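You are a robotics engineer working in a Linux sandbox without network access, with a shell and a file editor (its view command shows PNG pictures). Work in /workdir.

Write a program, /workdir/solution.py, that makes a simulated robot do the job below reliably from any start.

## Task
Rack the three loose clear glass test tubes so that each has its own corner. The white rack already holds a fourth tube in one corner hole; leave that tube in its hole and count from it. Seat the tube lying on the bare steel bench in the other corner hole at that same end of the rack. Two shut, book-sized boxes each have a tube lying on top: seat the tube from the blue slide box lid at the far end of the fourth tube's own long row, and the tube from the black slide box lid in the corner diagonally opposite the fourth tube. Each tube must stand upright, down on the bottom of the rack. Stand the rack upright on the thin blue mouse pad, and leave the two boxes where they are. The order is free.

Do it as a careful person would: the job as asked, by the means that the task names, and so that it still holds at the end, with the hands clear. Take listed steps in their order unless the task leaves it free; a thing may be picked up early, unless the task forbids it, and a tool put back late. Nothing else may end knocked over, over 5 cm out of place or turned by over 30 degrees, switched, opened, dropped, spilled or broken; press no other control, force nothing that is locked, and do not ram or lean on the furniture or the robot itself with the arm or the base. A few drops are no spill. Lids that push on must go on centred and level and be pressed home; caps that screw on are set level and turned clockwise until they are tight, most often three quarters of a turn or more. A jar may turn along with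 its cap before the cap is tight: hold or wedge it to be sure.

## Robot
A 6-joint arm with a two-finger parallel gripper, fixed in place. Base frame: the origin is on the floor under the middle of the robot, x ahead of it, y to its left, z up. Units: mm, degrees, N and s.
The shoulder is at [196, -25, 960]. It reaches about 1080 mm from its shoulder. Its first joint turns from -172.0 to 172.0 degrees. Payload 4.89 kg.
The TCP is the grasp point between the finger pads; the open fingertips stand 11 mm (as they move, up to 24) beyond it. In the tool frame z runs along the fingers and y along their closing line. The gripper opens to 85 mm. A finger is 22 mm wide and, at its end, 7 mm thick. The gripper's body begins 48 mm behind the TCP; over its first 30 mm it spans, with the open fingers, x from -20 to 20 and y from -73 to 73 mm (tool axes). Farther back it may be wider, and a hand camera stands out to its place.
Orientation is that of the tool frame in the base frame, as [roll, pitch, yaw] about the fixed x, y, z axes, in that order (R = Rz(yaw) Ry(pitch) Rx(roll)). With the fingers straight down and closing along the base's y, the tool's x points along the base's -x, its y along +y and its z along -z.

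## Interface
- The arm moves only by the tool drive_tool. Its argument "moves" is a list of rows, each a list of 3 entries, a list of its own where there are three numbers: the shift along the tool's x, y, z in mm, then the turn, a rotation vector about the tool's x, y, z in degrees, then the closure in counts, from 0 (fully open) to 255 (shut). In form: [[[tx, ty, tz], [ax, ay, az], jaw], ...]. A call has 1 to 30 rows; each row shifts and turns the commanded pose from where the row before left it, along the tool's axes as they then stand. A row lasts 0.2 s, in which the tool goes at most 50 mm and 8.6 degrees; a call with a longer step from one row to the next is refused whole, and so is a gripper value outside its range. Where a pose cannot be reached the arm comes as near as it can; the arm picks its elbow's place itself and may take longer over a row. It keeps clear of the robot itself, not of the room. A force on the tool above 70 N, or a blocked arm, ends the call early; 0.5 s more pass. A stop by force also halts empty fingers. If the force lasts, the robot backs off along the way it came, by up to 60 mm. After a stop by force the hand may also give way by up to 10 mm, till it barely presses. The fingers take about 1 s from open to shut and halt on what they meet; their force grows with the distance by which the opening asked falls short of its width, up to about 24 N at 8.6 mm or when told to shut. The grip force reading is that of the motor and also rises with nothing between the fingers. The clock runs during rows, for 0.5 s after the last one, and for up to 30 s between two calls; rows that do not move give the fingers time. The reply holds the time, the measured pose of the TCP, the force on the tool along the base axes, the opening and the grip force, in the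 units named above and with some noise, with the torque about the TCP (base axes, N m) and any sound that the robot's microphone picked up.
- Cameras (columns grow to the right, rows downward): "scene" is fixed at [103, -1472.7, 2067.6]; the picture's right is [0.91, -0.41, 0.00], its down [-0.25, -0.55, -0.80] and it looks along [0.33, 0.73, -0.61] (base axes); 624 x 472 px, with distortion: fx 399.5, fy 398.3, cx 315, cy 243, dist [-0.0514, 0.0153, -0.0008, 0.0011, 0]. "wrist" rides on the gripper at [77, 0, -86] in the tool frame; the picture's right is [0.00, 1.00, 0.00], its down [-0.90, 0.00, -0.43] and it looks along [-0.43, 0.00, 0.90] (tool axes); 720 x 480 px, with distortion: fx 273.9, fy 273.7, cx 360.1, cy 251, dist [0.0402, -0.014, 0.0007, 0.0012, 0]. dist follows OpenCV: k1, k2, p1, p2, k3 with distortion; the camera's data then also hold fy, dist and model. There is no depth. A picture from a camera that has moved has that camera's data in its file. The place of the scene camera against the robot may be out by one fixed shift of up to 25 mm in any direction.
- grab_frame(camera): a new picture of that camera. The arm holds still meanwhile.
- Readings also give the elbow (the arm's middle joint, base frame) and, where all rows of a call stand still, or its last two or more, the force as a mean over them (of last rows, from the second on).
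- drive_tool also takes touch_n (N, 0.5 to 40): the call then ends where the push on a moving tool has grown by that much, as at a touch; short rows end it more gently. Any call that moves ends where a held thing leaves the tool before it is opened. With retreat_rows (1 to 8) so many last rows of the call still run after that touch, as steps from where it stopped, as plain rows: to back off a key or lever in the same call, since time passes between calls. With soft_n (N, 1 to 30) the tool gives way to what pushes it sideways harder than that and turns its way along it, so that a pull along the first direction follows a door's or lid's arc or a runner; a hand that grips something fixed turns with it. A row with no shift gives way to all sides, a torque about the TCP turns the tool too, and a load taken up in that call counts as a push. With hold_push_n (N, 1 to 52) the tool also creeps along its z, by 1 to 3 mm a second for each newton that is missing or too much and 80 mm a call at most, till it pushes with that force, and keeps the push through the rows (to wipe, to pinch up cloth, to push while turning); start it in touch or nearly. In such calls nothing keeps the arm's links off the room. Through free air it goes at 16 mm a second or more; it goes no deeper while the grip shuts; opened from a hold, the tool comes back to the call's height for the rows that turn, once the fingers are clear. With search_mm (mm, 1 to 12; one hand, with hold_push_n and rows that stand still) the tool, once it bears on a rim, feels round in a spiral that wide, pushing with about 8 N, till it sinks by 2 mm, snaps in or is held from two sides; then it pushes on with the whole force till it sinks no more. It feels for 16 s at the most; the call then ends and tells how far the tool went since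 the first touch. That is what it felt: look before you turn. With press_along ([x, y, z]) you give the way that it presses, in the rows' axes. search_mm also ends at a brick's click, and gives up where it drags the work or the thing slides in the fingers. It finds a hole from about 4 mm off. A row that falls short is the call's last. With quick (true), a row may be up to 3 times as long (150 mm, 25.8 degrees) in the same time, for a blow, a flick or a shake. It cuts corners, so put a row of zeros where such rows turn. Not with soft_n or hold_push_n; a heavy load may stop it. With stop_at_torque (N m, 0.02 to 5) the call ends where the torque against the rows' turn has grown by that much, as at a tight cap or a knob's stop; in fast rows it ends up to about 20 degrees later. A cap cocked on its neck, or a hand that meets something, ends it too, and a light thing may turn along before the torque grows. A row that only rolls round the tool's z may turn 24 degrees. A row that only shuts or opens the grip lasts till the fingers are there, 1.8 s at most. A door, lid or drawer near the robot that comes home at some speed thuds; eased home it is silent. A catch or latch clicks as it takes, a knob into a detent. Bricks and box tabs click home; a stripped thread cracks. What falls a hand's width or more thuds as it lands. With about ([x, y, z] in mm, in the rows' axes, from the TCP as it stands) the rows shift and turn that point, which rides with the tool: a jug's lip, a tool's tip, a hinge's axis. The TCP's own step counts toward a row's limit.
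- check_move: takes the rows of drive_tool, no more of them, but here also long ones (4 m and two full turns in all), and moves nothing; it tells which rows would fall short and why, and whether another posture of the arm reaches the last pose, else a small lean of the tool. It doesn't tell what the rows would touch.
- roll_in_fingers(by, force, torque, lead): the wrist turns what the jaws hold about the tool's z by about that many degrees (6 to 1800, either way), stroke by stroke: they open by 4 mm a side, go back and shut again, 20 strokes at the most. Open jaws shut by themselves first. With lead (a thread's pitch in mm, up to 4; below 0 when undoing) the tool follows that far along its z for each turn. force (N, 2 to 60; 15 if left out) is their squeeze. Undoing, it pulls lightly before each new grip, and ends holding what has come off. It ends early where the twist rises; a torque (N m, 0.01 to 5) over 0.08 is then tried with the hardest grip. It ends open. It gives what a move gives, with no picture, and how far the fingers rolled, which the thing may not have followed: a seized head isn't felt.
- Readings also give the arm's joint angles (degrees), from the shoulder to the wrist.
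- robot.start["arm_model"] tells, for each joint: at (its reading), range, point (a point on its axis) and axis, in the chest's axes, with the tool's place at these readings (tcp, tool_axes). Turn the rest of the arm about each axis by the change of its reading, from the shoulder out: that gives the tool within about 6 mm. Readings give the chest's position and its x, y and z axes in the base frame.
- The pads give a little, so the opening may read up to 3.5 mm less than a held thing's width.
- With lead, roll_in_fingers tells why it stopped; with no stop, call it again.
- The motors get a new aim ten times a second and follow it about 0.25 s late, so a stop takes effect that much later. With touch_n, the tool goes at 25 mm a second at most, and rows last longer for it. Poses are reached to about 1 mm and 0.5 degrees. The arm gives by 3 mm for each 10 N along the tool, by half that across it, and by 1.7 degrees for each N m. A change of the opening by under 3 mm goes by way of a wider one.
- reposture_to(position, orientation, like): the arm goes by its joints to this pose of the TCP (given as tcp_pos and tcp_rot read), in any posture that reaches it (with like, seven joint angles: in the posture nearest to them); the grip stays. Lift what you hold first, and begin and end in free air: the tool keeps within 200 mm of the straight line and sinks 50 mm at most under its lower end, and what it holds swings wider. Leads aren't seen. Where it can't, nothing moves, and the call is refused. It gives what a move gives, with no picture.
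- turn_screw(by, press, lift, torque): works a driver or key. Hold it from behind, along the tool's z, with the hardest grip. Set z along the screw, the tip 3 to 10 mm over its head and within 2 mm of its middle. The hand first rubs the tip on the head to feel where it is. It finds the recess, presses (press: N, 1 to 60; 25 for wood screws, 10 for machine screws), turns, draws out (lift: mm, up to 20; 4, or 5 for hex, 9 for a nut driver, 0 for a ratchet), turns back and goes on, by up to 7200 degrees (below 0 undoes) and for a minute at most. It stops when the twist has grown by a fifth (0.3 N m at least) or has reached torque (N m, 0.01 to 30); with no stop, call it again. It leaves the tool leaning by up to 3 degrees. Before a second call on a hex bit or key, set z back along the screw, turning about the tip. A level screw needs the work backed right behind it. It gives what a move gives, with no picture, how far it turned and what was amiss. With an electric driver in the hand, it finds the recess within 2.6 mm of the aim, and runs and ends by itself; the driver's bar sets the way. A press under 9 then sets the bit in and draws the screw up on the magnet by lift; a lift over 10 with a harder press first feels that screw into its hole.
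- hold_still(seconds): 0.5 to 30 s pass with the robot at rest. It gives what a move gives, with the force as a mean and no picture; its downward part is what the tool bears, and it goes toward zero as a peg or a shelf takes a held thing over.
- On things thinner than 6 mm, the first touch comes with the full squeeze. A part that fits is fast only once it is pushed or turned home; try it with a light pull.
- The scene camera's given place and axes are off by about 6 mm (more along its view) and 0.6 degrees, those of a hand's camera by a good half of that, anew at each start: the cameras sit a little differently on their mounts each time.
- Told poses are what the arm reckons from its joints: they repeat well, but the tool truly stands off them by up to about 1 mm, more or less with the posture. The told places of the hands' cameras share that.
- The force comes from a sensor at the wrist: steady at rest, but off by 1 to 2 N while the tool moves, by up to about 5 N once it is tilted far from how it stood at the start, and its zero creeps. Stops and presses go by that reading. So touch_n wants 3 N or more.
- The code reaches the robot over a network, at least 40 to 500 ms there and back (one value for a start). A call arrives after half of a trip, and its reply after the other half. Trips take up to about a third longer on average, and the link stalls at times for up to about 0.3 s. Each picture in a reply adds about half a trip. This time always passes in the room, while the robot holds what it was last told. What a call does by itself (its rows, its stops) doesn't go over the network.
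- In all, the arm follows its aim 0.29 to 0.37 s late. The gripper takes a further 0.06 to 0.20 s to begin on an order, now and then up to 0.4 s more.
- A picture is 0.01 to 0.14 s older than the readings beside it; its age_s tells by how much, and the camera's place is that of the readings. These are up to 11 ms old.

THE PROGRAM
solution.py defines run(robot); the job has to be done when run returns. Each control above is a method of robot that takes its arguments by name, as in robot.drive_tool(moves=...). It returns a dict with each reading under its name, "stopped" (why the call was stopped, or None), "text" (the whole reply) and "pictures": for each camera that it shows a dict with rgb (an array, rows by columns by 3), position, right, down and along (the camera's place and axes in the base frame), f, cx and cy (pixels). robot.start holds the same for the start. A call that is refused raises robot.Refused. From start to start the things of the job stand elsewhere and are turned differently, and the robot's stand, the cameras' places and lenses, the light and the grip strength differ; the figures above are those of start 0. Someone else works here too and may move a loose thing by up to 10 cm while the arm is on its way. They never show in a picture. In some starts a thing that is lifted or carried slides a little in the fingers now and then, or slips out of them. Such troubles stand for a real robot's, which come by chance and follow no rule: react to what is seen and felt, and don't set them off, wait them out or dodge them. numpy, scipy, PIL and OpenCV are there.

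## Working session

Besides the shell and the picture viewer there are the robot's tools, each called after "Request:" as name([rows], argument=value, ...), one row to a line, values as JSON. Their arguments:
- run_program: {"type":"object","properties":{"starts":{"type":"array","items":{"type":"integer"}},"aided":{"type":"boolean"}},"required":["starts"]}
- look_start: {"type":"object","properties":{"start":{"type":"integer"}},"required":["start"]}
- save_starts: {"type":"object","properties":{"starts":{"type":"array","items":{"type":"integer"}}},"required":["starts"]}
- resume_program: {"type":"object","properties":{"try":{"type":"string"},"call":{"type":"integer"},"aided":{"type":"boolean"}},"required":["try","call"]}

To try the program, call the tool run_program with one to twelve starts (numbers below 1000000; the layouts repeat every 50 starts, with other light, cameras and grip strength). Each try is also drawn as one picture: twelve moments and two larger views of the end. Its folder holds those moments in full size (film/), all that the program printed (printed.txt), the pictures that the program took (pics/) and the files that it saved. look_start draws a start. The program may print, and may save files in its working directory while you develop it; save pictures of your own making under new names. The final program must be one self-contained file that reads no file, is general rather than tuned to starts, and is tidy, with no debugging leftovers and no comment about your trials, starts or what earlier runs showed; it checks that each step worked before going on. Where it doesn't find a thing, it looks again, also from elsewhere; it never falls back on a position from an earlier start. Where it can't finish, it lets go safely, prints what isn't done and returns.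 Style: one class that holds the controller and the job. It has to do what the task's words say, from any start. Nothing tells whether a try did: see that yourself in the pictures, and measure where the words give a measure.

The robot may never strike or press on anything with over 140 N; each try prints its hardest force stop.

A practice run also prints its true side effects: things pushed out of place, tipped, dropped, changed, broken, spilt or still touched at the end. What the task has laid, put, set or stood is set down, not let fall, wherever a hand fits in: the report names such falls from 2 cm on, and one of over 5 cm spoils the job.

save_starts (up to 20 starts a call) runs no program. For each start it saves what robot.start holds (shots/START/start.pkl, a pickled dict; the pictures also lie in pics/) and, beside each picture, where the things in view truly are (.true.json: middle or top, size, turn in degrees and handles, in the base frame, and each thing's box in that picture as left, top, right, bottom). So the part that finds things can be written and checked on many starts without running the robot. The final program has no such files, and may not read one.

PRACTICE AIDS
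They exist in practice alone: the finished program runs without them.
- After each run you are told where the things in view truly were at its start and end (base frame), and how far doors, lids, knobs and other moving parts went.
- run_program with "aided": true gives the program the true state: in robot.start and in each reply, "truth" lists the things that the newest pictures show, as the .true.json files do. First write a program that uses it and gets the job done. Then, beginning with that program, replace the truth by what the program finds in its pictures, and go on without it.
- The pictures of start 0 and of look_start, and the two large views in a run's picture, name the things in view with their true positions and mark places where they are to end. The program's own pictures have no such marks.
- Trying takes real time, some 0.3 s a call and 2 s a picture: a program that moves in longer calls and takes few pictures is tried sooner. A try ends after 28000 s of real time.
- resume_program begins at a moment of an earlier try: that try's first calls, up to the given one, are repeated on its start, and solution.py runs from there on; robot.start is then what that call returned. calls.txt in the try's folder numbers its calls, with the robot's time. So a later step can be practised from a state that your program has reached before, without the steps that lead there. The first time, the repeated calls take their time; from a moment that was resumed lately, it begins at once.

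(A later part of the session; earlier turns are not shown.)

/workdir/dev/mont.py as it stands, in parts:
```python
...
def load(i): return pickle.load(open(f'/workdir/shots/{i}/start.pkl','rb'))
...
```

View /workdir/dev/a.png

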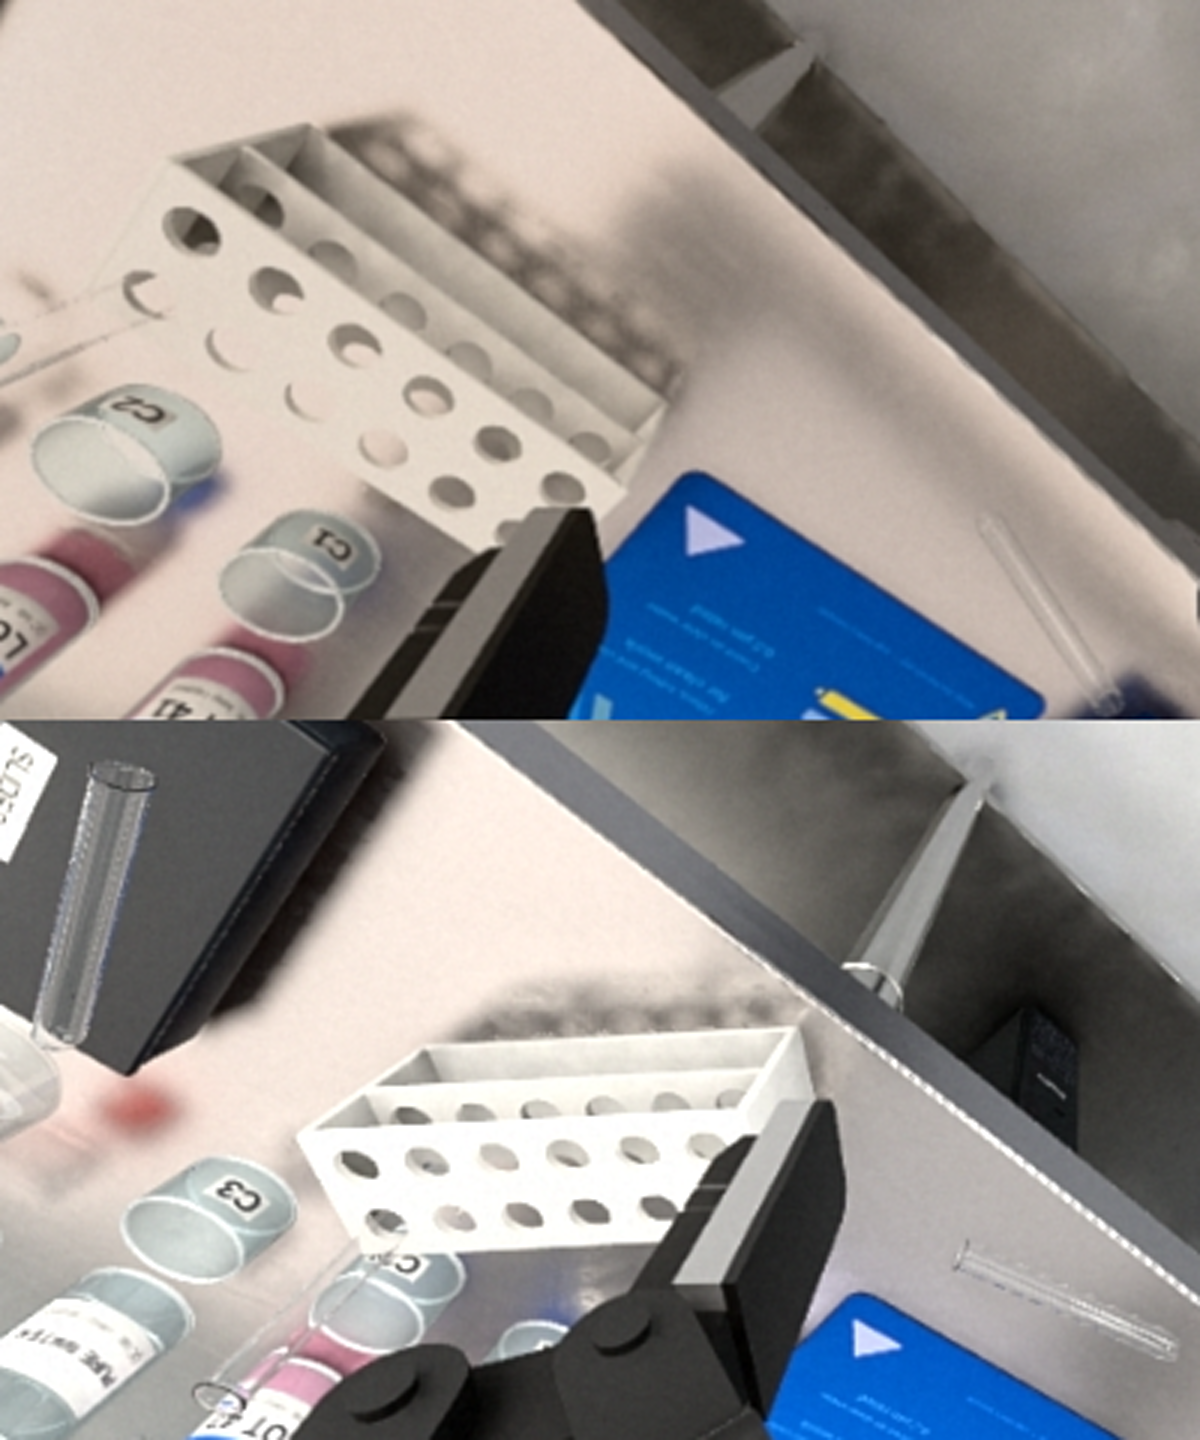

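```bash
cd /workdir; cat > dev/base.py <<'E'
import time, pickle
import numpy as np, cv2
from scipy.spatial.transform import Rotation as Rot
UP=np.array([0,0,1.])
def heading(a): return np.array([np.cos(np.radians(a)),np.sin(np.radians(a)),0.])
def hand(az,tilt):
    h=heading(az);c,s=np.cos(np.radians(tilt)),np.sin(np.radians(tilt))
    x=c*h+s*UP; z=s*h-c*UP
    return np.column_stack([x,np.cross(z,x),z])
CAM=np.array([77,0,-86.])
class Base:
    def __init__(s,robot):
        s.robot=robot; s.state=robot.start; s.jaw=0
        m=robot.start['arm_model']
        s.use=[i for i,r in enumerate(m['range']) if r[1]>r[0]]
        s.q0=np.array(m['at'])[s.use]; s.lim=np.array(m['range'])[s.use]
        C=np.array(s.state['chest axes']).T; c=np.array(s.state['chest position'])
        s.pts=np.array(m['point'])[s.use]@C.T+c; s.axs=np.array(m['axis'])[s.use]@C.T
        s.axs/=np.linalg.norm(s.axs,axis=1)[:,None]
        s.p0,s.R0=s.pose()
    def pose(s): return np.array(s.state['tcp_pos'],float),Rot.from_euler('xyz',s.state['tcp_rot'],degrees=True).as_matrix()
    def q(s): return np.array(s.state['joint angles'])[s.use]
    def fk(s,q):
        R=np.eye(3);t=np.zeros(3);P=[];A=[]
        for p,a,d in zip(s.pts,s.axs,np.radians(q-s.q0)):
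            P.append(R@p+t);A.append(R@a)
            r=cv2.Rodrigues(a*d)[0]; t=t+R@(p-r@p); R=R@r
        return R@s.p0+t,R@s.R0,np.array(P),np.array(A)
    def ik(s,p,R,q=None):
        q=s.q() if q is None else q.copy()
        for _ in range(80):
            pp,RR,P,A=s.fk(q)
            e=np.r_[(p-pp)/300,Rot.from_matrix(R@RR.T).as_rotvec()]
            if np.abs(e).max()<1e-4: break
            J=np.vstack([np.cross(A,pp-P).T/300,A.T])
            d=np.linalg.solve(J.T@J+1e-3*np.eye(6),J.T@e)
            q=q+np.degrees(d*min(1,0.4/np.abs(d).max()))
        else: return None
        q[5]=(q[5]+180)%360-180
        return q
    def follow(s,poses,mm=40,deg=7.5,**kw):
        p,R=s.pose();rows=[]
        for p1,R1 in poses:
            rv=Rot.from_matrix(R.T@R1).as_rotvec()
            n=max(1,int(np.ceil(max(np.linalg.norm(p1-p)/mm,np.degrees(np.linalg.norm(rv))/deg))))
            d=(p1-p)/n;r=Rot.from_rotvec(rv/n).as_matrix()
            for _ in range(n):
                rows.append([(R.T@d).tolist(),np.degrees(rv/n).tolist(),s.jaw]);R=R@r
            p=p1
        for i in range(0,len(rows),30):
            s.state=s.robot.drive_tool(moves=rows[i:i+30],**kw)
            if s.state['stopped']: print('STOP',s.state['stopped']);return False
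        return True
    def go(s,p,R,**kw):
        q0=s.q();q1=s.ik(p,R)
        if q1 is None: print('no ik');return False
        if abs(q1[5])>173: q1[5]=np.clip(q1[5],-173,173);R=s.fk(q1)[1]
        p0,R0=s.pose();n=int(max(np.abs(q1-q0).max()/6,np.linalg.norm(p-p0)/38))+1
        return s.follow([(p0+(p-p0)*k/n,s.fk(q0+(q1-q0)*k/n)[1] if k<n else R) for k in range(1,n+1)],50,8.5,**kw)
    def grip(s,j):
        s.jaw=j; s.state=s.robot.drive_tool(moves=[[[0,0,0],[0,0,0],j]]); return s.state['gripper_width']
E
cat > dev/ex1.py <<'E'
def run(robot):
    b=Base(robot); log=[]
    def shot(tag):
        r=robot.grab_frame(camera='wrist'); b.state=r
        log.append(dict(tag=tag,pic=r['pictures']['wrist'],pose=b.pose(),truth=r.get('truth')))
        print(tag,r['time_s'],r['tcp_pos'],r['tcp_rot'],r['joint angles'])
    T=robot.start['truth']; T=T['things'] if isinstance(T,dict) else T
    p,R=b.pose(); t=time.time()
    b.follow([(np.r_[p[:2],1230],R)]); print(b.state['text'],list(b.state['pictures']),time.time()-t)
    for az in (-75,-50,-25):
        R=hand(az+180,0); p=heading(az)*600+[60,0,1230]
        b.go(p,R); shot('survey'); print(p)
    pad=[t for t in T if t['name']=='mouse pad'][0]
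    rack=[t for t in T if t['name']=='test tube rack'][0]
    for t in T:
        if t['name']=='test tube' and t['tilt']<45:
            c=np.array(t['centre'])
            for d in (0,):
              for h in (240,170):
                R=hand(t['yaw']+d,25)
                cam=c+UP*h
                if h==240: b.go(np.r_[(cam-R@CAM)[:2],1150],R)
                b.go(cam-R@CAM,R); shot('tube')
            p,R=b.pose(); b.follow([(np.r_[p[:2],1150],R)])
    c=np.array(rack['centre'])
    for az in (135,45,225):
        R=hand(az,15); b.go(c+UP*290-R@CAM+heading(az)*20,R); shot('rack')
    for j in (60,120,160,200,255):
        print(j,b.grip(j),b.state['finger_force']); shot('jaw')
    pickle.dump(log,open('log.pkl','wb'))
E
cat dev/base.py dev/ex1.py > solution.py
```

```text
(no output)
```

Request:
run_program(starts=[2], aided=true)

```text
start 2: the program crashed; ended at 5 s after 3 calls; force stops 0; side effects: none; picture: runs/004_start2/film.png
truly, at the start (base frame, mm): test tube middle [591.0, -284.0, 858.0], turned 31.0 degrees; rack top [360.0, -608.0, 854.0], turned 45.0 degrees; tube stand middle [1372.0, 169.0, 1210.0], turned -127.0 degrees; test tube middle [852.0, -199.0, 892.0], turned 170.0 degrees; rack top [489.0, -524.0, 854.0], turned 45.0 degrees; test tube middle [177.0, -734.0, 893.0], turned -90.0 degrees; rack top [466.0, -501.0, 854.0], turned 45.0 degrees; test tube rack middle [424.0, -566.0, 887.0], turned 45.0 degrees; mouse pad middle [664.0, -441.0, 851.0], turned -130.0 degrees; test tube middle [384.0, -636.0, 929.0], turned -67.0 degrees; sample cup middle [552.0, -665.0, 868.0], turned -138.0 degrees
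truly, at the end (base frame, mm): test tube middle [591.0, -284.0, 858.0], turned 31.0 degrees; rack top [360.0, -608.0, 854.0], turned 45.0 degrees; tube stand middle [1372.0, 169.0, 1210.0], turned -127.0 degrees; test tube middle [852.0, -199.0, 892.0], turned 170.0 degrees; rack top [489.0, -524.0, 854.0], turned 45.0 degrees; test tube middle [177.0, -734.0, 893.0], turned -90.0 degrees; rack top [466.0, -501.0, 854.0], turned 45.0 degrees; test tube rack middle [424.0, -566.0, 887.0], turned 45.0 degrees; mouse pad middle [664.0, -441.0, 851.0], turned -130.0 degrees; test tube middle [384.0, -636.0, 929.0], turned -67.0 degrees; slide box lid middle [198.0, -764.0, 881.0], turned -45.0 degrees; slide box middle [198.0, -764.0, 864.0], turned -45.0 degrees
time_s: 1.4
tcp_pos: [353.1, -364.6, 1230.3]
tcp_rot: [-179.9, 0.0, -180.0]
force: [-0.4, -0.4, 0.0]
moment: [0.06, -0.05, 0.0]
gripper_width: 85.2
finger_force: 0.0
joint angles: [-67.9, -4.6, 0.0, 81.6, 77.1, 90.0, -67.9]
elbow: [54.1, 34.1, 1384.0]
joints allow a turn about the tool's z of: [240.0, -100.0]
chest position: [0.3, -0.0, 960.1]
chest axes: [[1.0, 0.0, 0.0], [0.0, 1.0, 0.0], [0.0, 0.0, 1.0]] [] 1.567265510559082
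Traceback (most recent call last):
  File "solution.py", line 73, in run
    b.go(p,R); shot('survey'); print(p)
               ~~~~^^^^^^^^^^
  File "solution.py", line 66, in shot
    log.append(dict(tag=tag,pic=r['pictures']['wrist'],pose=b.pose(),truth=r.get('truth')))
                                                            ~~~~~~^^
  File "solution.py", line 21, in pose
    def pose(s): return np.array(s.state['tcp_pos'],float),Rot.from_euler('xyz',s.state['tcp_rot'],degrees=True).as_matrix()
                                 ~~~~~~~^^^^^^^^^^^
KeyError: 'tcp_pos'
```

```bash
cd /workdir; sed -i "s/r=robot.grab_frame(camera='wrist'); b.state=r/r=robot.grab_frame(camera='wrist')/; s/print(tag,r\['time_s'\],r\['tcp_pos'\],r\['tcp_rot'\],r\['joint angles'\])/r=b.state;print(tag,r['time_s'],r['tcp_pos'],r['tcp_rot'],r['joint angles'])/" dev/ex1.py; cat dev/base.py dev/ex1.py > solution.py
```

```text
(no output)
```

Request:
run_program(starts=[2], aided=true)

```text
start 2: the program ran to its end; ended at 64 s after 39 calls; force stops 0; side effects: none; picture: runs/005_start2/film.png
truly, at the start (base frame, mm): test tube middle [591.0, -284.0, 858.0], turned 31.0 degrees; rack top [360.0, -608.0, 854.0], turned 45.0 degrees; tube stand middle [1372.0, 169.0, 1210.0], turned -127.0 degrees; test tube middle [852.0, -199.0, 892.0], turned 170.0 degrees; rack top [489.0, -524.0, 854.0], turned 45.0 degrees; test tube middle [177.0, -734.0, 893.0], turned -90.0 degrees; rack top [466.0, -501.0, 854.0], turned 45.0 degrees; test tube rack middle [424.0, -566.0, 887.0], turned 45.0 degrees; mouse pad middle [664.0, -441.0, 851.0], turned -130.0 degrees; test tube middle [384.0, -636.0, 929.0], turned -67.0 degrees; sample cup middle [552.0,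 -665.0, 868.0], turned -138.0 degrees
truly, at the end (base frame, mm): test tube middle [591.0, -284.0, 858.0], turned 31.0 degrees; rack top [360.0, -608.0, 854.0], turned 45.0 degrees; tube stand middle [1372.0, 169.0, 1210.0], turned -127.0 degrees; test tube middle [852.0, -199.0, 892.0], turned 170.0 degrees; rack top [489.0, -524.0, 854.0], turned 45.0 degrees; test tube middle [177.0, -734.0, 893.0], turned -90.0 degrees; rack top [466.0, -501.0, 854.0], turned 45.0 degrees; test tube rack middle [424.0, -566.0, 887.0], turned 45.0 degrees; mouse pad middle [664.0, -441.0, 851.0], turned -130.0 degrees; test tube middle [384.0, -636.0, 929.0], turned -67.0 degrees; sample cup middle [552.0, -665.0, 868.0], turned -138.0 degrees; sample cup middle [481.0, -721.0, 868.0], turned -121.0 degrees; bottle cap middle [644.0, -742.0, 957.0], turned -143.0 degrees; bottle cap middle [580.0, -820.0, 957.0], turned -125.0 degrees; sample cup middle [428.0, -795.0, 868.0], turned -144.0 degrees; sample bottle middle [644.0, -742.0, 906.0], turned -143.0 degrees
truly, parts that move: monitor power button slides from 0 (shut) to 1 (open) mm: -0 at the start, -0 to -0 on the way, -0 at the end
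time_s: 1.4
tcp_pos: [353.1, -364.6, 1230.4]
tcp_rot: [-179.9, 0.0, -180.0]
force: [-0.1, 0.2, 0.2]
moment: [-0.02, -0.01, 0.0]
gripper_width: 85.2
finger_force: 0.0
joint angles: [-67.9, -4.6, 0.0, 81.6, 77.1, 90.0, -67.9]
elbow: [54.1, 34.1, 1384.0]
joints allow a turn about the tool's z of: [240.0, -100.0]
chest position: [0.3, -0.0, 960.1]
chest axes: [[1.0, 0.0, 0.0], [0.0, 1.0, 0.0], [0.0, 0.0, 1.0]] [] 1.5465607643127441
survey 4.3 [214.9, -580.3, 1229.2] [-180.0, -0.2, 105.0] [-87.9, 14.6, 0.0, 60.5, 74.9, 90.0, -12.9]
[ 215.29142706 -579.55549577 1230.        ]
survey 7.2 [446.8, -459.0, 1230.1] [-180.0, 0.1, 129.9] [-62.8, 14.4, 0.0, 60.7, 75.2, 90.0, -12.7]
[ 445.67256581 -459.62666587 1230.        ]
survey 9.9 [602.7, -253.4, 1229.8] [-179.8, -0.1, 155.0] [-37.9, 14.4, 0.0, 60.8, 75.1, 90.2, -12.9]
[ 603.78467222 -253.57095704 1230.        ]
tube 16.8 [562.5, -301.1, 987.7] [179.9, -25.0, 31.0] [-54.7, 10.5, 0.0, 106.0, 118.6, 65.1, 94.8]
tube 18.6 [562.3, -301.4, 917.5] [179.9, -25.0, 31.0] [-54.7, 15.7, 0.0, 111.3, 129.1, 65.1, 94.8]
no ik
no ik
tube 21.2 [562.4, -301.8, 1149.7] [-180.0, -24.9, 31.0] [-54.7, 5.0, 0.0, 87.6, 94.6, 65.2, 94.8]
no ik
tube 21.2 [562.4, -301.8, 1149.7] [-180.0, -24.9, 31.0] [-54.7, 5.0, 0.0, 87.6, 94.6, 65.2, 94.8]
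tube 29.1 [176.1, -700.9, 1022.6] [177.3, -24.9, -83.7] [-91.7, 20.1, 0.0, 93.9, 139.1, 89.4, 172.8]
tube 30.8 [177.2, -700.7, 952.3] [177.3, -24.9, -84.2] [-91.5, 24.7, 0.0, 98.8, 148.5, 89.7, 173.4]
rack 41.7 [446.4, -588.4, 1074.0] [-180.0, -15.1, 135.3] [-65.8, 38.9, 0.0, 45.0, 69.8, 95.4, -20.5]
rack 45.9 [401.7, -588.7, 1073.5] [179.9, -15.0, 44.7] [-75.9, 27.4, 0.0, 65.1, 84.7, 77.1, 58.5]
rack 52.8 [446.2, -542.6, 1073.6] [179.8, -15.1, -134.9] [-60.9, 21.8, 0.0, 76.2, 102.0, 104.6, -106.5]
60 65.2 0.1
jaw 54.8 [446.1, -542.7, 1073.7] [179.8, -15.1, -135.0] [-60.9, 21.8, 0.0, 76.2, 102.0, 104.6, -106.4]
120 45.2 0.1
jaw 56.9 [446.1, -542.6, 1073.7] [179.8, -15.1, -135.0] [-60.9, 21.8, 0.0, 76.2, 102.0, 104.6, -106.4]
160 32.4 0.0
jaw 58.9 [446.1, -542.7, 1073.7] [179.8, -15.1, -135.0] [-60.9, 21.8, 0.0, 76.2, 102.0, 104.6, -106.4]
200 18.0 0.0
jaw 60.9 [446.1, -542.7, 1073.7] [179.8, -15.1, -135.0] [-60.9, 21.8, 0.0, 76.2, 102.0, 104.6, -106.4]
255 0.0 19.3
jaw 63.0 [446.1, -542.7, 1073.7] [179.8, -15.1, -135.0] [-60.9, 21.8, 0.0, 76.2, 102.0, 104.6, -106.4]
```

```bash
cd /workdir; ls runs/*005*/ runs/*005*/pics; cat runs/*005*/calls.txt | cut -c1-150 | head
```

```text
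runs/005_start2/:
calls.txt
film
film.png
log.pkl
pics
printed.txt
solution.py

runs/005_start2/pics:
000_scene.json
000_scene.png
000_wrist.json
000_wrist.png
003_wrist.json
003_wrist.png
006_wrist.json
006_wrist.png
008_wrist.json
008_wrist.png
012_wrist.json
012_wrist.png
014_wrist.json
014_wrist.png
017_wrist.json
017_wrist.png
018_wrist.json
018_wrist.png
023_wrist.json
023_wrist.png
025_wrist.json
025_wrist.png
031_wrist.json
031_wrist.png
034_wrist.json
034_wrist.png
037_wrist.json
037_wrist.png
039_wrist.json
039_wrist.png
041_wrist.json
041_wrist.png
044_wrist.json
044_wrist.png
046_wrist.json
046_wrist.png
048_wrist.json
048_wrist.png
1 1.4 s drive_tool
2 4.3 s drive_tool
3 4.6 s grab_frame
4 7.2 s drive_tool
5 7.5 s grab_frame
6 9.9 s drive_tool
7 10.2 s grab_frame
8 14.9 s drive_tool
9 16.8 s drive_tool
10 17.1 s grab_frame
```

```bash
cd /workdir; cat > dev/sheet.py <<'E'
import cv2,sys,numpy as np,glob
def sheet(ims,cols,out,w=None):
    if w: ims=[cv2.resize(i,(w,int(i.shape[0]*w/i.shape[1])),interpolation=cv2.INTER_AREA if w<i.shape[1] else cv2.INTER_CUBIC) for i in ims]
    H=max(i.shape[0] for i in ims);W=max(i.shape[1] for i in ims)
    ims=[cv2.cvtColor(i,cv2.COLOR_GRAY2BGR) if i.ndim==2 else i for i in ims]
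    ims=[cv2.copyMakeBorder(i,0,H-i.shape[0]+2,0,W-i.shape[1]+2,0) for i in ims]
    while len(ims)%cols: ims.append(np.zeros_like(ims[0]))
    cv2.imwrite(out,np.vstack([np.hstack(ims[k:k+cols]) for k in range(0,len(ims),cols)]))
if __name__=='__main__':
    d=glob.glob(f'/workdir/runs/{sys.argv[1]}*')[0]
    fs=sorted(glob.glob(d+'/pics/*_wrist.png'))
    idx=[int(i) for i in sys.argv[4:]]
    sheet([cv2.imread(fs[i]) for i in idx],int(sys.argv[2]),'/workdir/dev/a.png',int(sys.argv[3]))
E
python3 dev/sheet.py 005 3 660 1 2 3 4 5 9 10 11 16
```

```text
(no output)
```

View /workdir/dev/a.png

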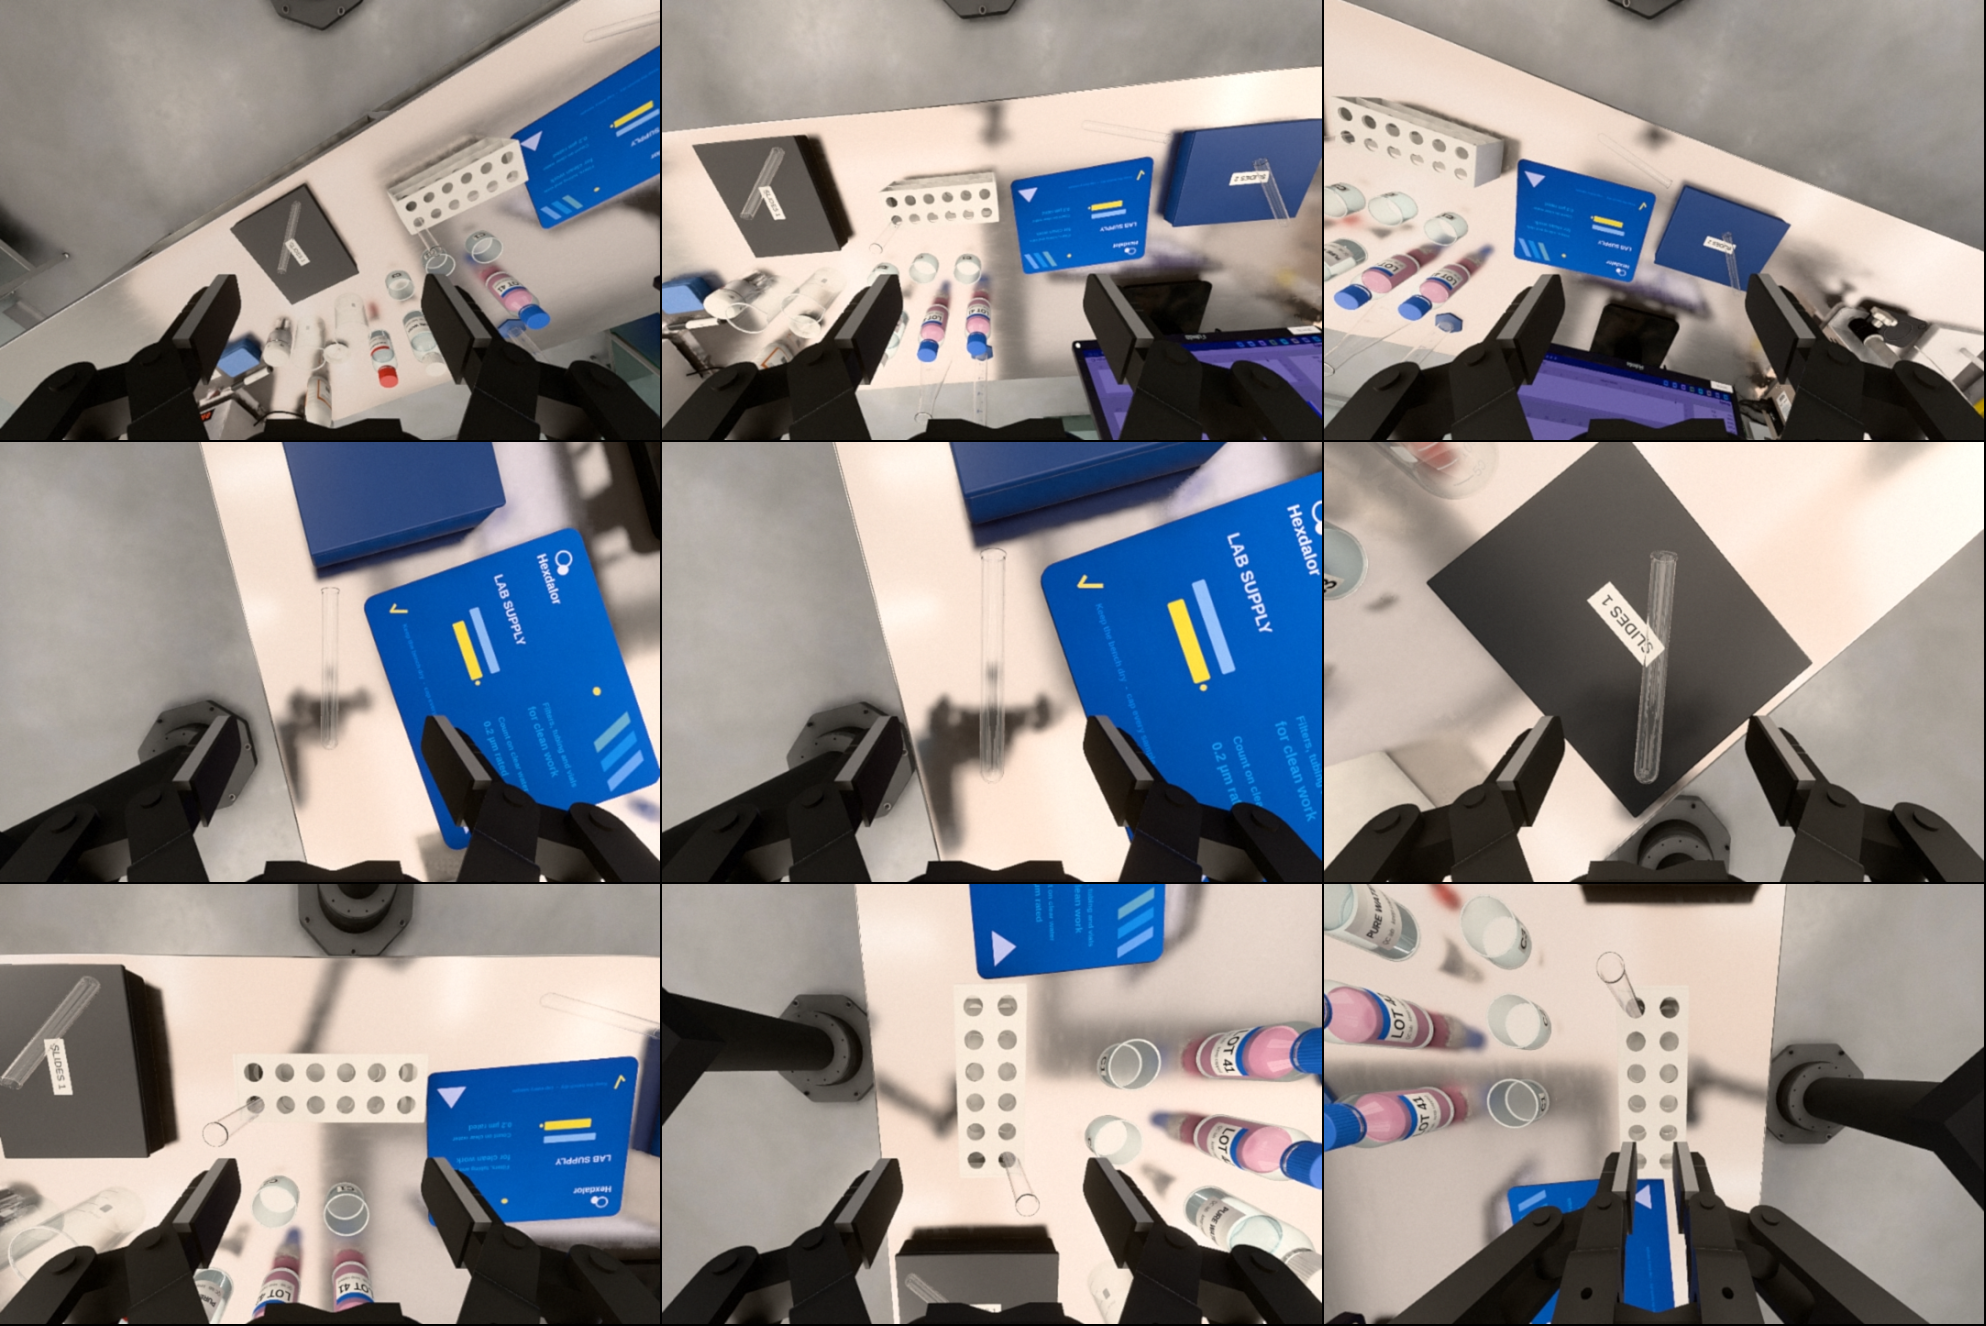

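```bash
cd /workdir; cat > dev/cam.py <<'E'
import numpy as np,cv2,pickle,glob
class View:
    def __init__(s,pic):
        s.rgb=pic['rgb'];s.p=np.array(pic['position'],float)
        s.R=np.array([pic['right'],pic['down'],pic['along']],float)
        s.K=np.array([[pic['f'],0,pic['cx']],[0,pic['fy'],pic['cy']],[0,0,1]]);s.d=np.array(pic['dist'],float)
    def proj(s,P):
        c=(np.asarray(P,float)-s.p)@s.R.T;x=c[...,0]/c[...,2];y=c[...,1]/c[...,2];r=x*x+y*y;k=s.d
        g=1+k[0]*r+k[1]*r*r+k[4]*r**3
        u=x*g+2*k[2]*x*y+k[3]*(r+2*x*x);v=y*g+k[2]*(r+2*y*y)+2*k[3]*x*y
        o=np.stack([u*s.K[0,0]+s.K[0,2],v*s.K[1,1]+s.K[1,2]],-1);o[(c[...,2]<0)|(r>3.2)]=-1e4
        return o
    def ray(s,uv):
        n=cv2.undistortPoints(np.array(uv,float).reshape(-1,1,2),s.K,s.d).reshape(-1,2)
        d=np.c_[n,np.ones(len(n))]@s.R;return d/np.linalg.norm(d,axis=1)[:,None]
    def hit(s,uv,z):
        d=s.ray(uv);return s.p+d*((z-s.p[2])/d[:,2])[:,None]
    def rect(s,c,yaw,w,h,res):
        a=np.radians(yaw);ex=np.array([np.cos(a),np.sin(a),0]);ey=np.array([np.sin(a),-np.cos(a),0])
        X,Y=np.meshgrid(np.arange(-w,w+1e-6,res),np.arange(-h,h+1e-6,res))
        m=s.proj(np.array(c,float)+X[...,None]*ex+Y[...,None]*ey).astype(np.float32)
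        return cv2.remap(s.rgb[:,:,::-1].copy(),m,None,cv2.INTER_CUBIC)
def tri(vs,uvs):
    A=np.zeros((3,3));b=np.zeros(3)
    for v,uv in zip(vs,uvs):
        d=v.ray(uv)[0];M=np.eye(3)-np.outer(d,d);A+=M;b+=M@v.p
    return np.linalg.solve(A,b)
def uv(c): return np.round([(c[0]+c[1])/2**.5,(c[0]-c[1])/2**.5,c[2]])
E
cd dev; python3 - <<'E'
from cam import *
from sheet import sheet
L=pickle.load(open(glob.glob('../runs/005*')[0]+'/log.pkl','rb'))
ims=[]
for l in [l for l in L if l['tag']=='rack']:
    v=View(l['pic']);im=v.rect([424,-566,925],45,120,60,0.25)
    for x in range(-75,76,30):
        for y in (-16,16): cv2.circle(im,(480+4*x,240+4*y),2,(0,0,255),-1)
    ims.append(im)
v=View(pickle.load(open('../shots/2/start.pkl','rb'))['pictures']['wrist'])
ims.append(v.rect([424,-566,925],45,120,60,0.25))
sheet(ims,2,'a.png',800)
S=lambda i:View(pickle.load(open(f'../shots/{i}/start.pkl','rb'))['pictures']['scene'])
sheet([cv2.resize(S(i).rgb[:,:,::-1],None,fx=1.5,fy=1.5,interpolation=cv2.INTER_CUBIC) for i in (6,18)],2,'b.png')
E
```

```text
(no output)
```

View /workdir/dev/a.png

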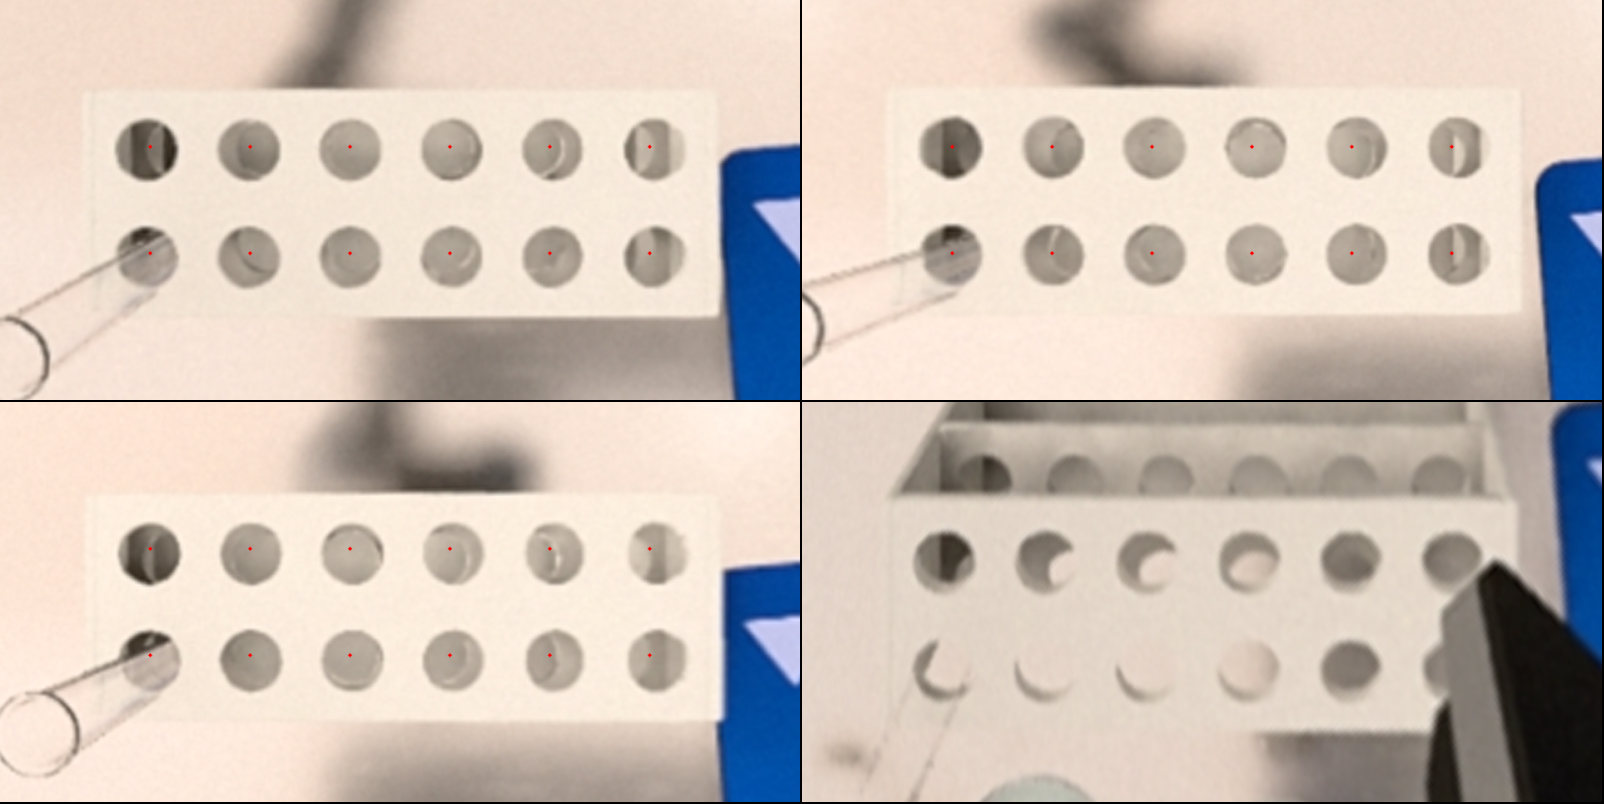

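View /workdir/dev/b.png

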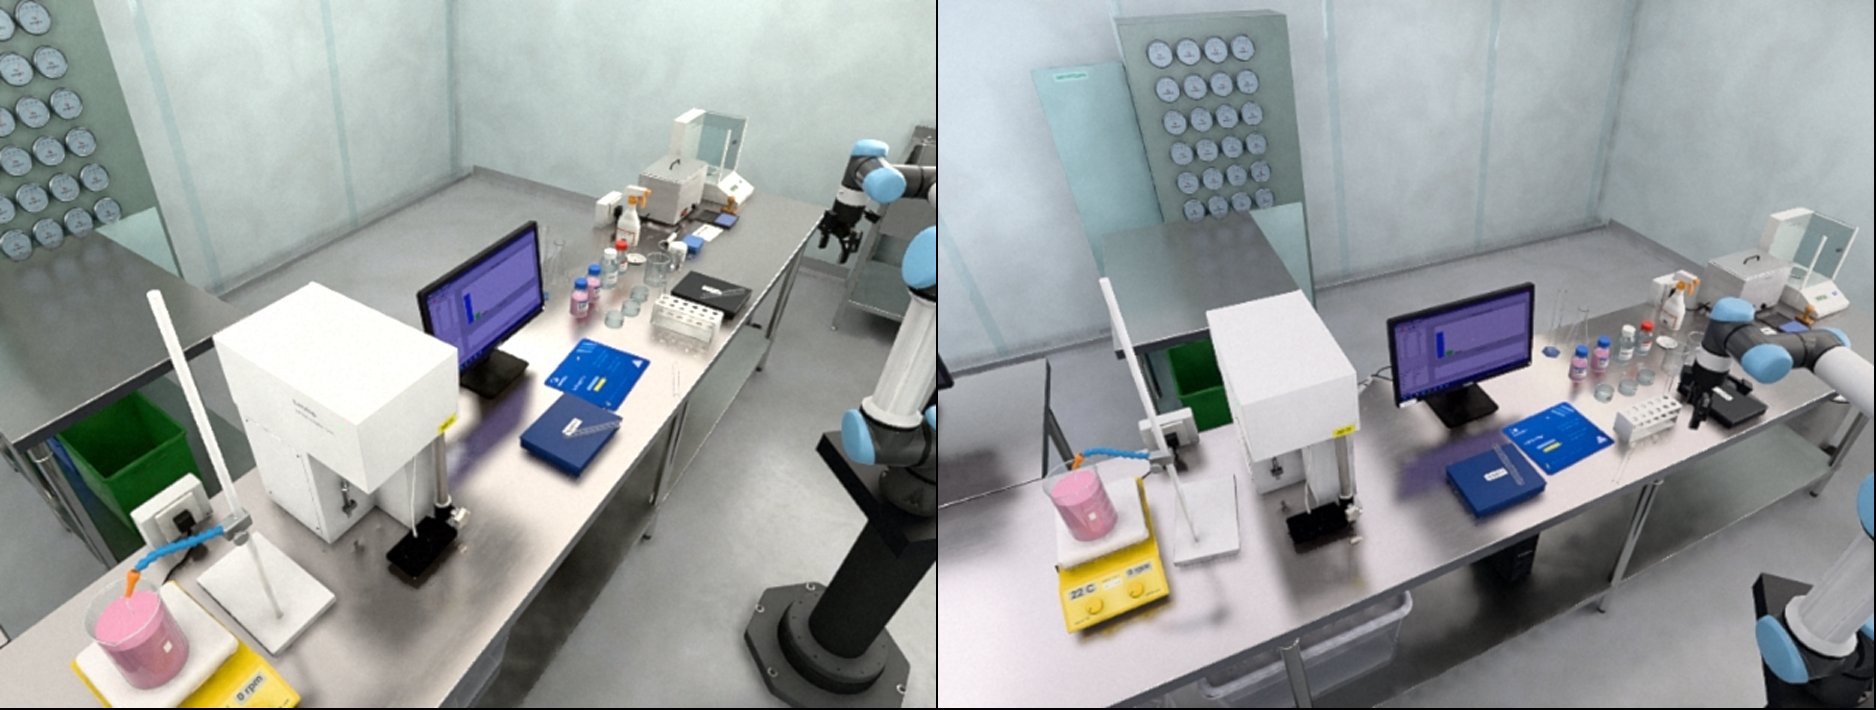

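```bash
cd /workdir/dev; python3 - <<'E'
from cam import *
S=lambda i:View(pickle.load(open(f'../shots/{i}/start.pkl','rb'))['pictures']['scene'])
a,b=S(6),S(18)
def T(n,p,q): print(n,uv(tri([a,b],[np.array(p)/1.5,(np.array(q)-[938,0])/1.5])))
T('mon top -u',(537,221),(1533,284));T('mon top +u',(418,291),(1387,319));T('mon bot -u',(545,308),(1531,369))
T('ana top front -u',(457,349),(1356,368));T('ana top front +u',(360,428),(1270,391));T('ana top back -u',(311,283),(1300,293))
T('bottle',(581,281),(1581,347));T('bottle2',(594,268),(1603,340));T('red',(622,243),(1647,323))
print('beaker',uv(a.hit([657/1.5,283/1.5],850)[0]),uv(a.hit([657/1.5,257/1.5],960)[0]))
print('edge',uv(a.hit([700/1.5,385/1.5],850)[0]),uv(a.hit([500/1.5,640/1.5],850)[0]))
print('bluebox',[uv(a.hit([x/1.5,y/1.5],884)[0]) for x,y in ((520,428),(563,392),(621,418),(583,461))])
L=pickle.load(open(glob.glob('../runs/005*')[0]+'/log.pkl','rb'))
vs=[View(l['pic']) for l in L if l['tag']=='rack']
k=720/660
m=tri([vs[0],vs[1],vs[2]],[np.array(p)*k for p in ((215,1134-884),(1027-662,1204-884),(1610-1324,967-884))]);print('mouth',m,uv(m))
E
python3 - <<'E'
import sys;sys.path.insert(0,'/workdir/dev')
from base import *
class R: start=pickle.load(open('/workdir/shots/2/start.pkl','rb'))
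b=Base(R);print(b.pts,b.axs,b.lim,b.q0)
for tilt in (-45,-30,-15,0,15,30,45):
  o=[]
  for rel in (0,45,90,135,170,-135,-90,-45):
    best=None
    for r in range(700,1100,10):
        q=b.ik(heading(-30)*r+[60,0,912],hand(-30+rel,tilt),np.array([-30,20,80,100,90,(180-rel+180)%360-180.]))
        if q is None or q[2]<10: break
        best=r
    o.append(best)
  print(tilt,o)
E
```

```text
mon top -u [ 110. 1089. 1224.]
mon top +u [ 566. 1100. 1225.]
mon bot -u [ 112. 1040.  961.]
ana top front -u [ 752.  836. 1302.]
ana top front +u [ 935.  894. 1243.]
ana top back -u [ 758. 1212. 1295.]
bottle [ -71. 1033.  980.]
bottle2 [-174. 1045.  972.]
red [-368. 1049.  980.]
beaker [-384.  903.  850.] [-352.  909.  960.]
edge [ 36. 582. 850.] [942. 588. 850.]
bluebox [array([499., 853., 884.]), array([323., 841., 884.]), array([318., 678., 884.]), array([499., 680., 884.])]
mouth [ 385.34744729 -644.1934455  1000.22156338] [-183.  728. 1000.]
[[ 6.0300000e+01  1.2000000e-02  9.6010000e+02]
 [ 1.8808962e+02  5.1937560e+01  9.6010000e+02]
 [ 5.0591520e+01  4.2410060e+01  1.3829000e+03]
 [ 1.9806406e+02 -3.2026046e+02  1.3632000e+03]
 [ 3.1575450e+02 -2.7243692e+02  1.3632000e+03]
 [ 3.5337304e+02 -3.6512940e+02  1.2632000e+03]] [[ 0.00000000e+00  0.00000000e+00  1.00000000e+00]
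 [ 9.26373838e-01  3.76605248e-01  0.00000000e+00]
 [ 9.26373838e-01  3.76605248e-01  0.00000000e+00]
 [-9.26373838e-01 -3.76605248e-01  0.00000000e+00]
 [-3.76605218e-01  9.26373764e-01 -4.00021178e-04]
 [ 2.00059987e-04 -2.99959981e-04 -9.99999935e-01]] [[-170.  170.]
 [ -95.  112.]
 [   2.  164.]
 [ -66.  273.]
 [-170.  170.]
 [-175.  175.]] [-67.89  -5.79  98.68  92.92  90.   -67.89]
-45 [700, 750, 890, 1010, 1060, 1020, 880, 740]
-30 [760, 800, 890, 980, 1020, 990, 890, 790]
-15 [830, 850, 900, 940, 960, 940, 890, 840]
0 [900, 900, 900, 900, 900, 900, 900, 900]
15 [960, 940, 890, 840, 830, 850, 900, 940]
30 [1020, 990, 890, 790, 760, 800, 890, 980]
45 [1060, 1020, 880, 740, 700, 750, 890, 1010]
```

```bash
cd /workdir; cat > dev/ex2.py <<'E'
def ik5(s,p,R):
    az=np.degrees(np.arctan2(p[1],p[0]-60)); q=np.array([az-12,20,80,100,90,0.])
    for _ in range(60):
        pp,RR,P,A=s.fk(q)
        e=np.r_[(p-pp)/300,np.cross(RR[:,2],R[:,2])]
        if np.abs(e).max()<2e-4: break
        z=RR[:,2]
        J=np.vstack([np.cross(A,pp-P).T/300,(A-np.outer(A@z,z)).T])[:,:5]
        d=np.linalg.solve(J.T@J+1e-3*np.eye(5),J.T@e)
        q[:5]+=np.degrees(d*min(1,0.4/np.abs(d).max()))
    else: return None
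    q[5]=np.degrees(np.arctan2(np.cross(RR[:,0],R[:,0])@A[5],RR[:,0]@R[:,0]))
    return q if q[2]>15 else None
def azof(p): return np.degrees(np.arctan2(p[1],p[0]-60))
def run(robot):
    b=Base(robot); log=[]; known={}
    def shot(tag):
        r=robot.grab_frame(camera='wrist')
        log.append(dict(tag=tag,pic=r['pictures']['wrist'],pose=b.pose(),truth=r.get('truth'),w=b.state['gripper_width']))
    def jgo(p,R):
        q0=b.q();q1=ik5(b,p,R)
        if q1 is None: print('no ik',p);return False
        n=int(max(np.abs(q1-q0).max()/6,np.linalg.norm(p-b.pose()[0])/35))+1
        return b.follow([b.fk(q0+(q1-q0)*k/n)[:2] for k in range(1,n)]+[(p,R)],50,8.5)
    def hub(p,z=1100):
        r=np.hypot(p[0]-60,p[1]);return heading(azof(p))*min(r,680)+[60,0,max(z,p[2])]
    def travel(p,R):
        p0,R0=b.pose(); jgo(hub(p0),R0); jgo(hub(p),R); jgo(p,R)
    def look(c,h,tag,rels=(180,135,-135,90,-90,45,-45,20,-20),tilt=15):
        for rel in rels:
            R=hand(azof(c)+rel,tilt);p=c+UP*h-R@CAM;q=ik5(b,p,R)
            if q is not None and q[2]>25 and abs(q[5])<170:
                travel(p,R);shot(tag);return R
        print('no look',tag)
    def truth():
        T=log[-1]['truth'];return T['things'] if isinstance(T,dict) else T
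    p,R=b.pose()
    b.follow([(np.r_[p[:2],1190],R)])
    for az in (-80,-58,-36,-14):
        jgo(heading(az)*680+[60,0,1190],hand(az+180,0)); shot('survey')
    T=truth()
    pad=np.array([t for t in T if t['name']=='mouse pad'][0]['centre']);r=azof(pad)
    c=pad-heading(r)*40
    for rel,tilt,dist in ((180,0,260),(180,-40,260),(90,10,260),(30,35,280),(-90,10,260)):
        R=hand(r+rel,tilt);ray=R@np.array([-np.sin(np.radians(15)),0,np.cos(np.radians(15))])
        p=c-ray*dist-R@CAM
        jgo(p,R);shot('pad')
    rack=[t for t in truth() if t['name']=='test tube rack'][0];c=np.array(rack['centre'])
    look(c,290,'rack');look(c,290,'rack',(90,-90,45,-45))
    for t in truth():
        if t['name']=='test tube' and t['tilt']<45:
            c=np.array(t['centre']); rng=np.random.default_rng(int(c[0]))
            R=look(c+np.r_[rng.uniform(-35,35,2),0],260,'tube1')
            if R is not None:
                jgo(c+UP*180-R@CAM,R);shot('tube2')
    pickle.dump(log,open('log.pkl','wb'))
E
cat dev/base.py dev/ex2.py > solution.py
```

```text
(no output)
```

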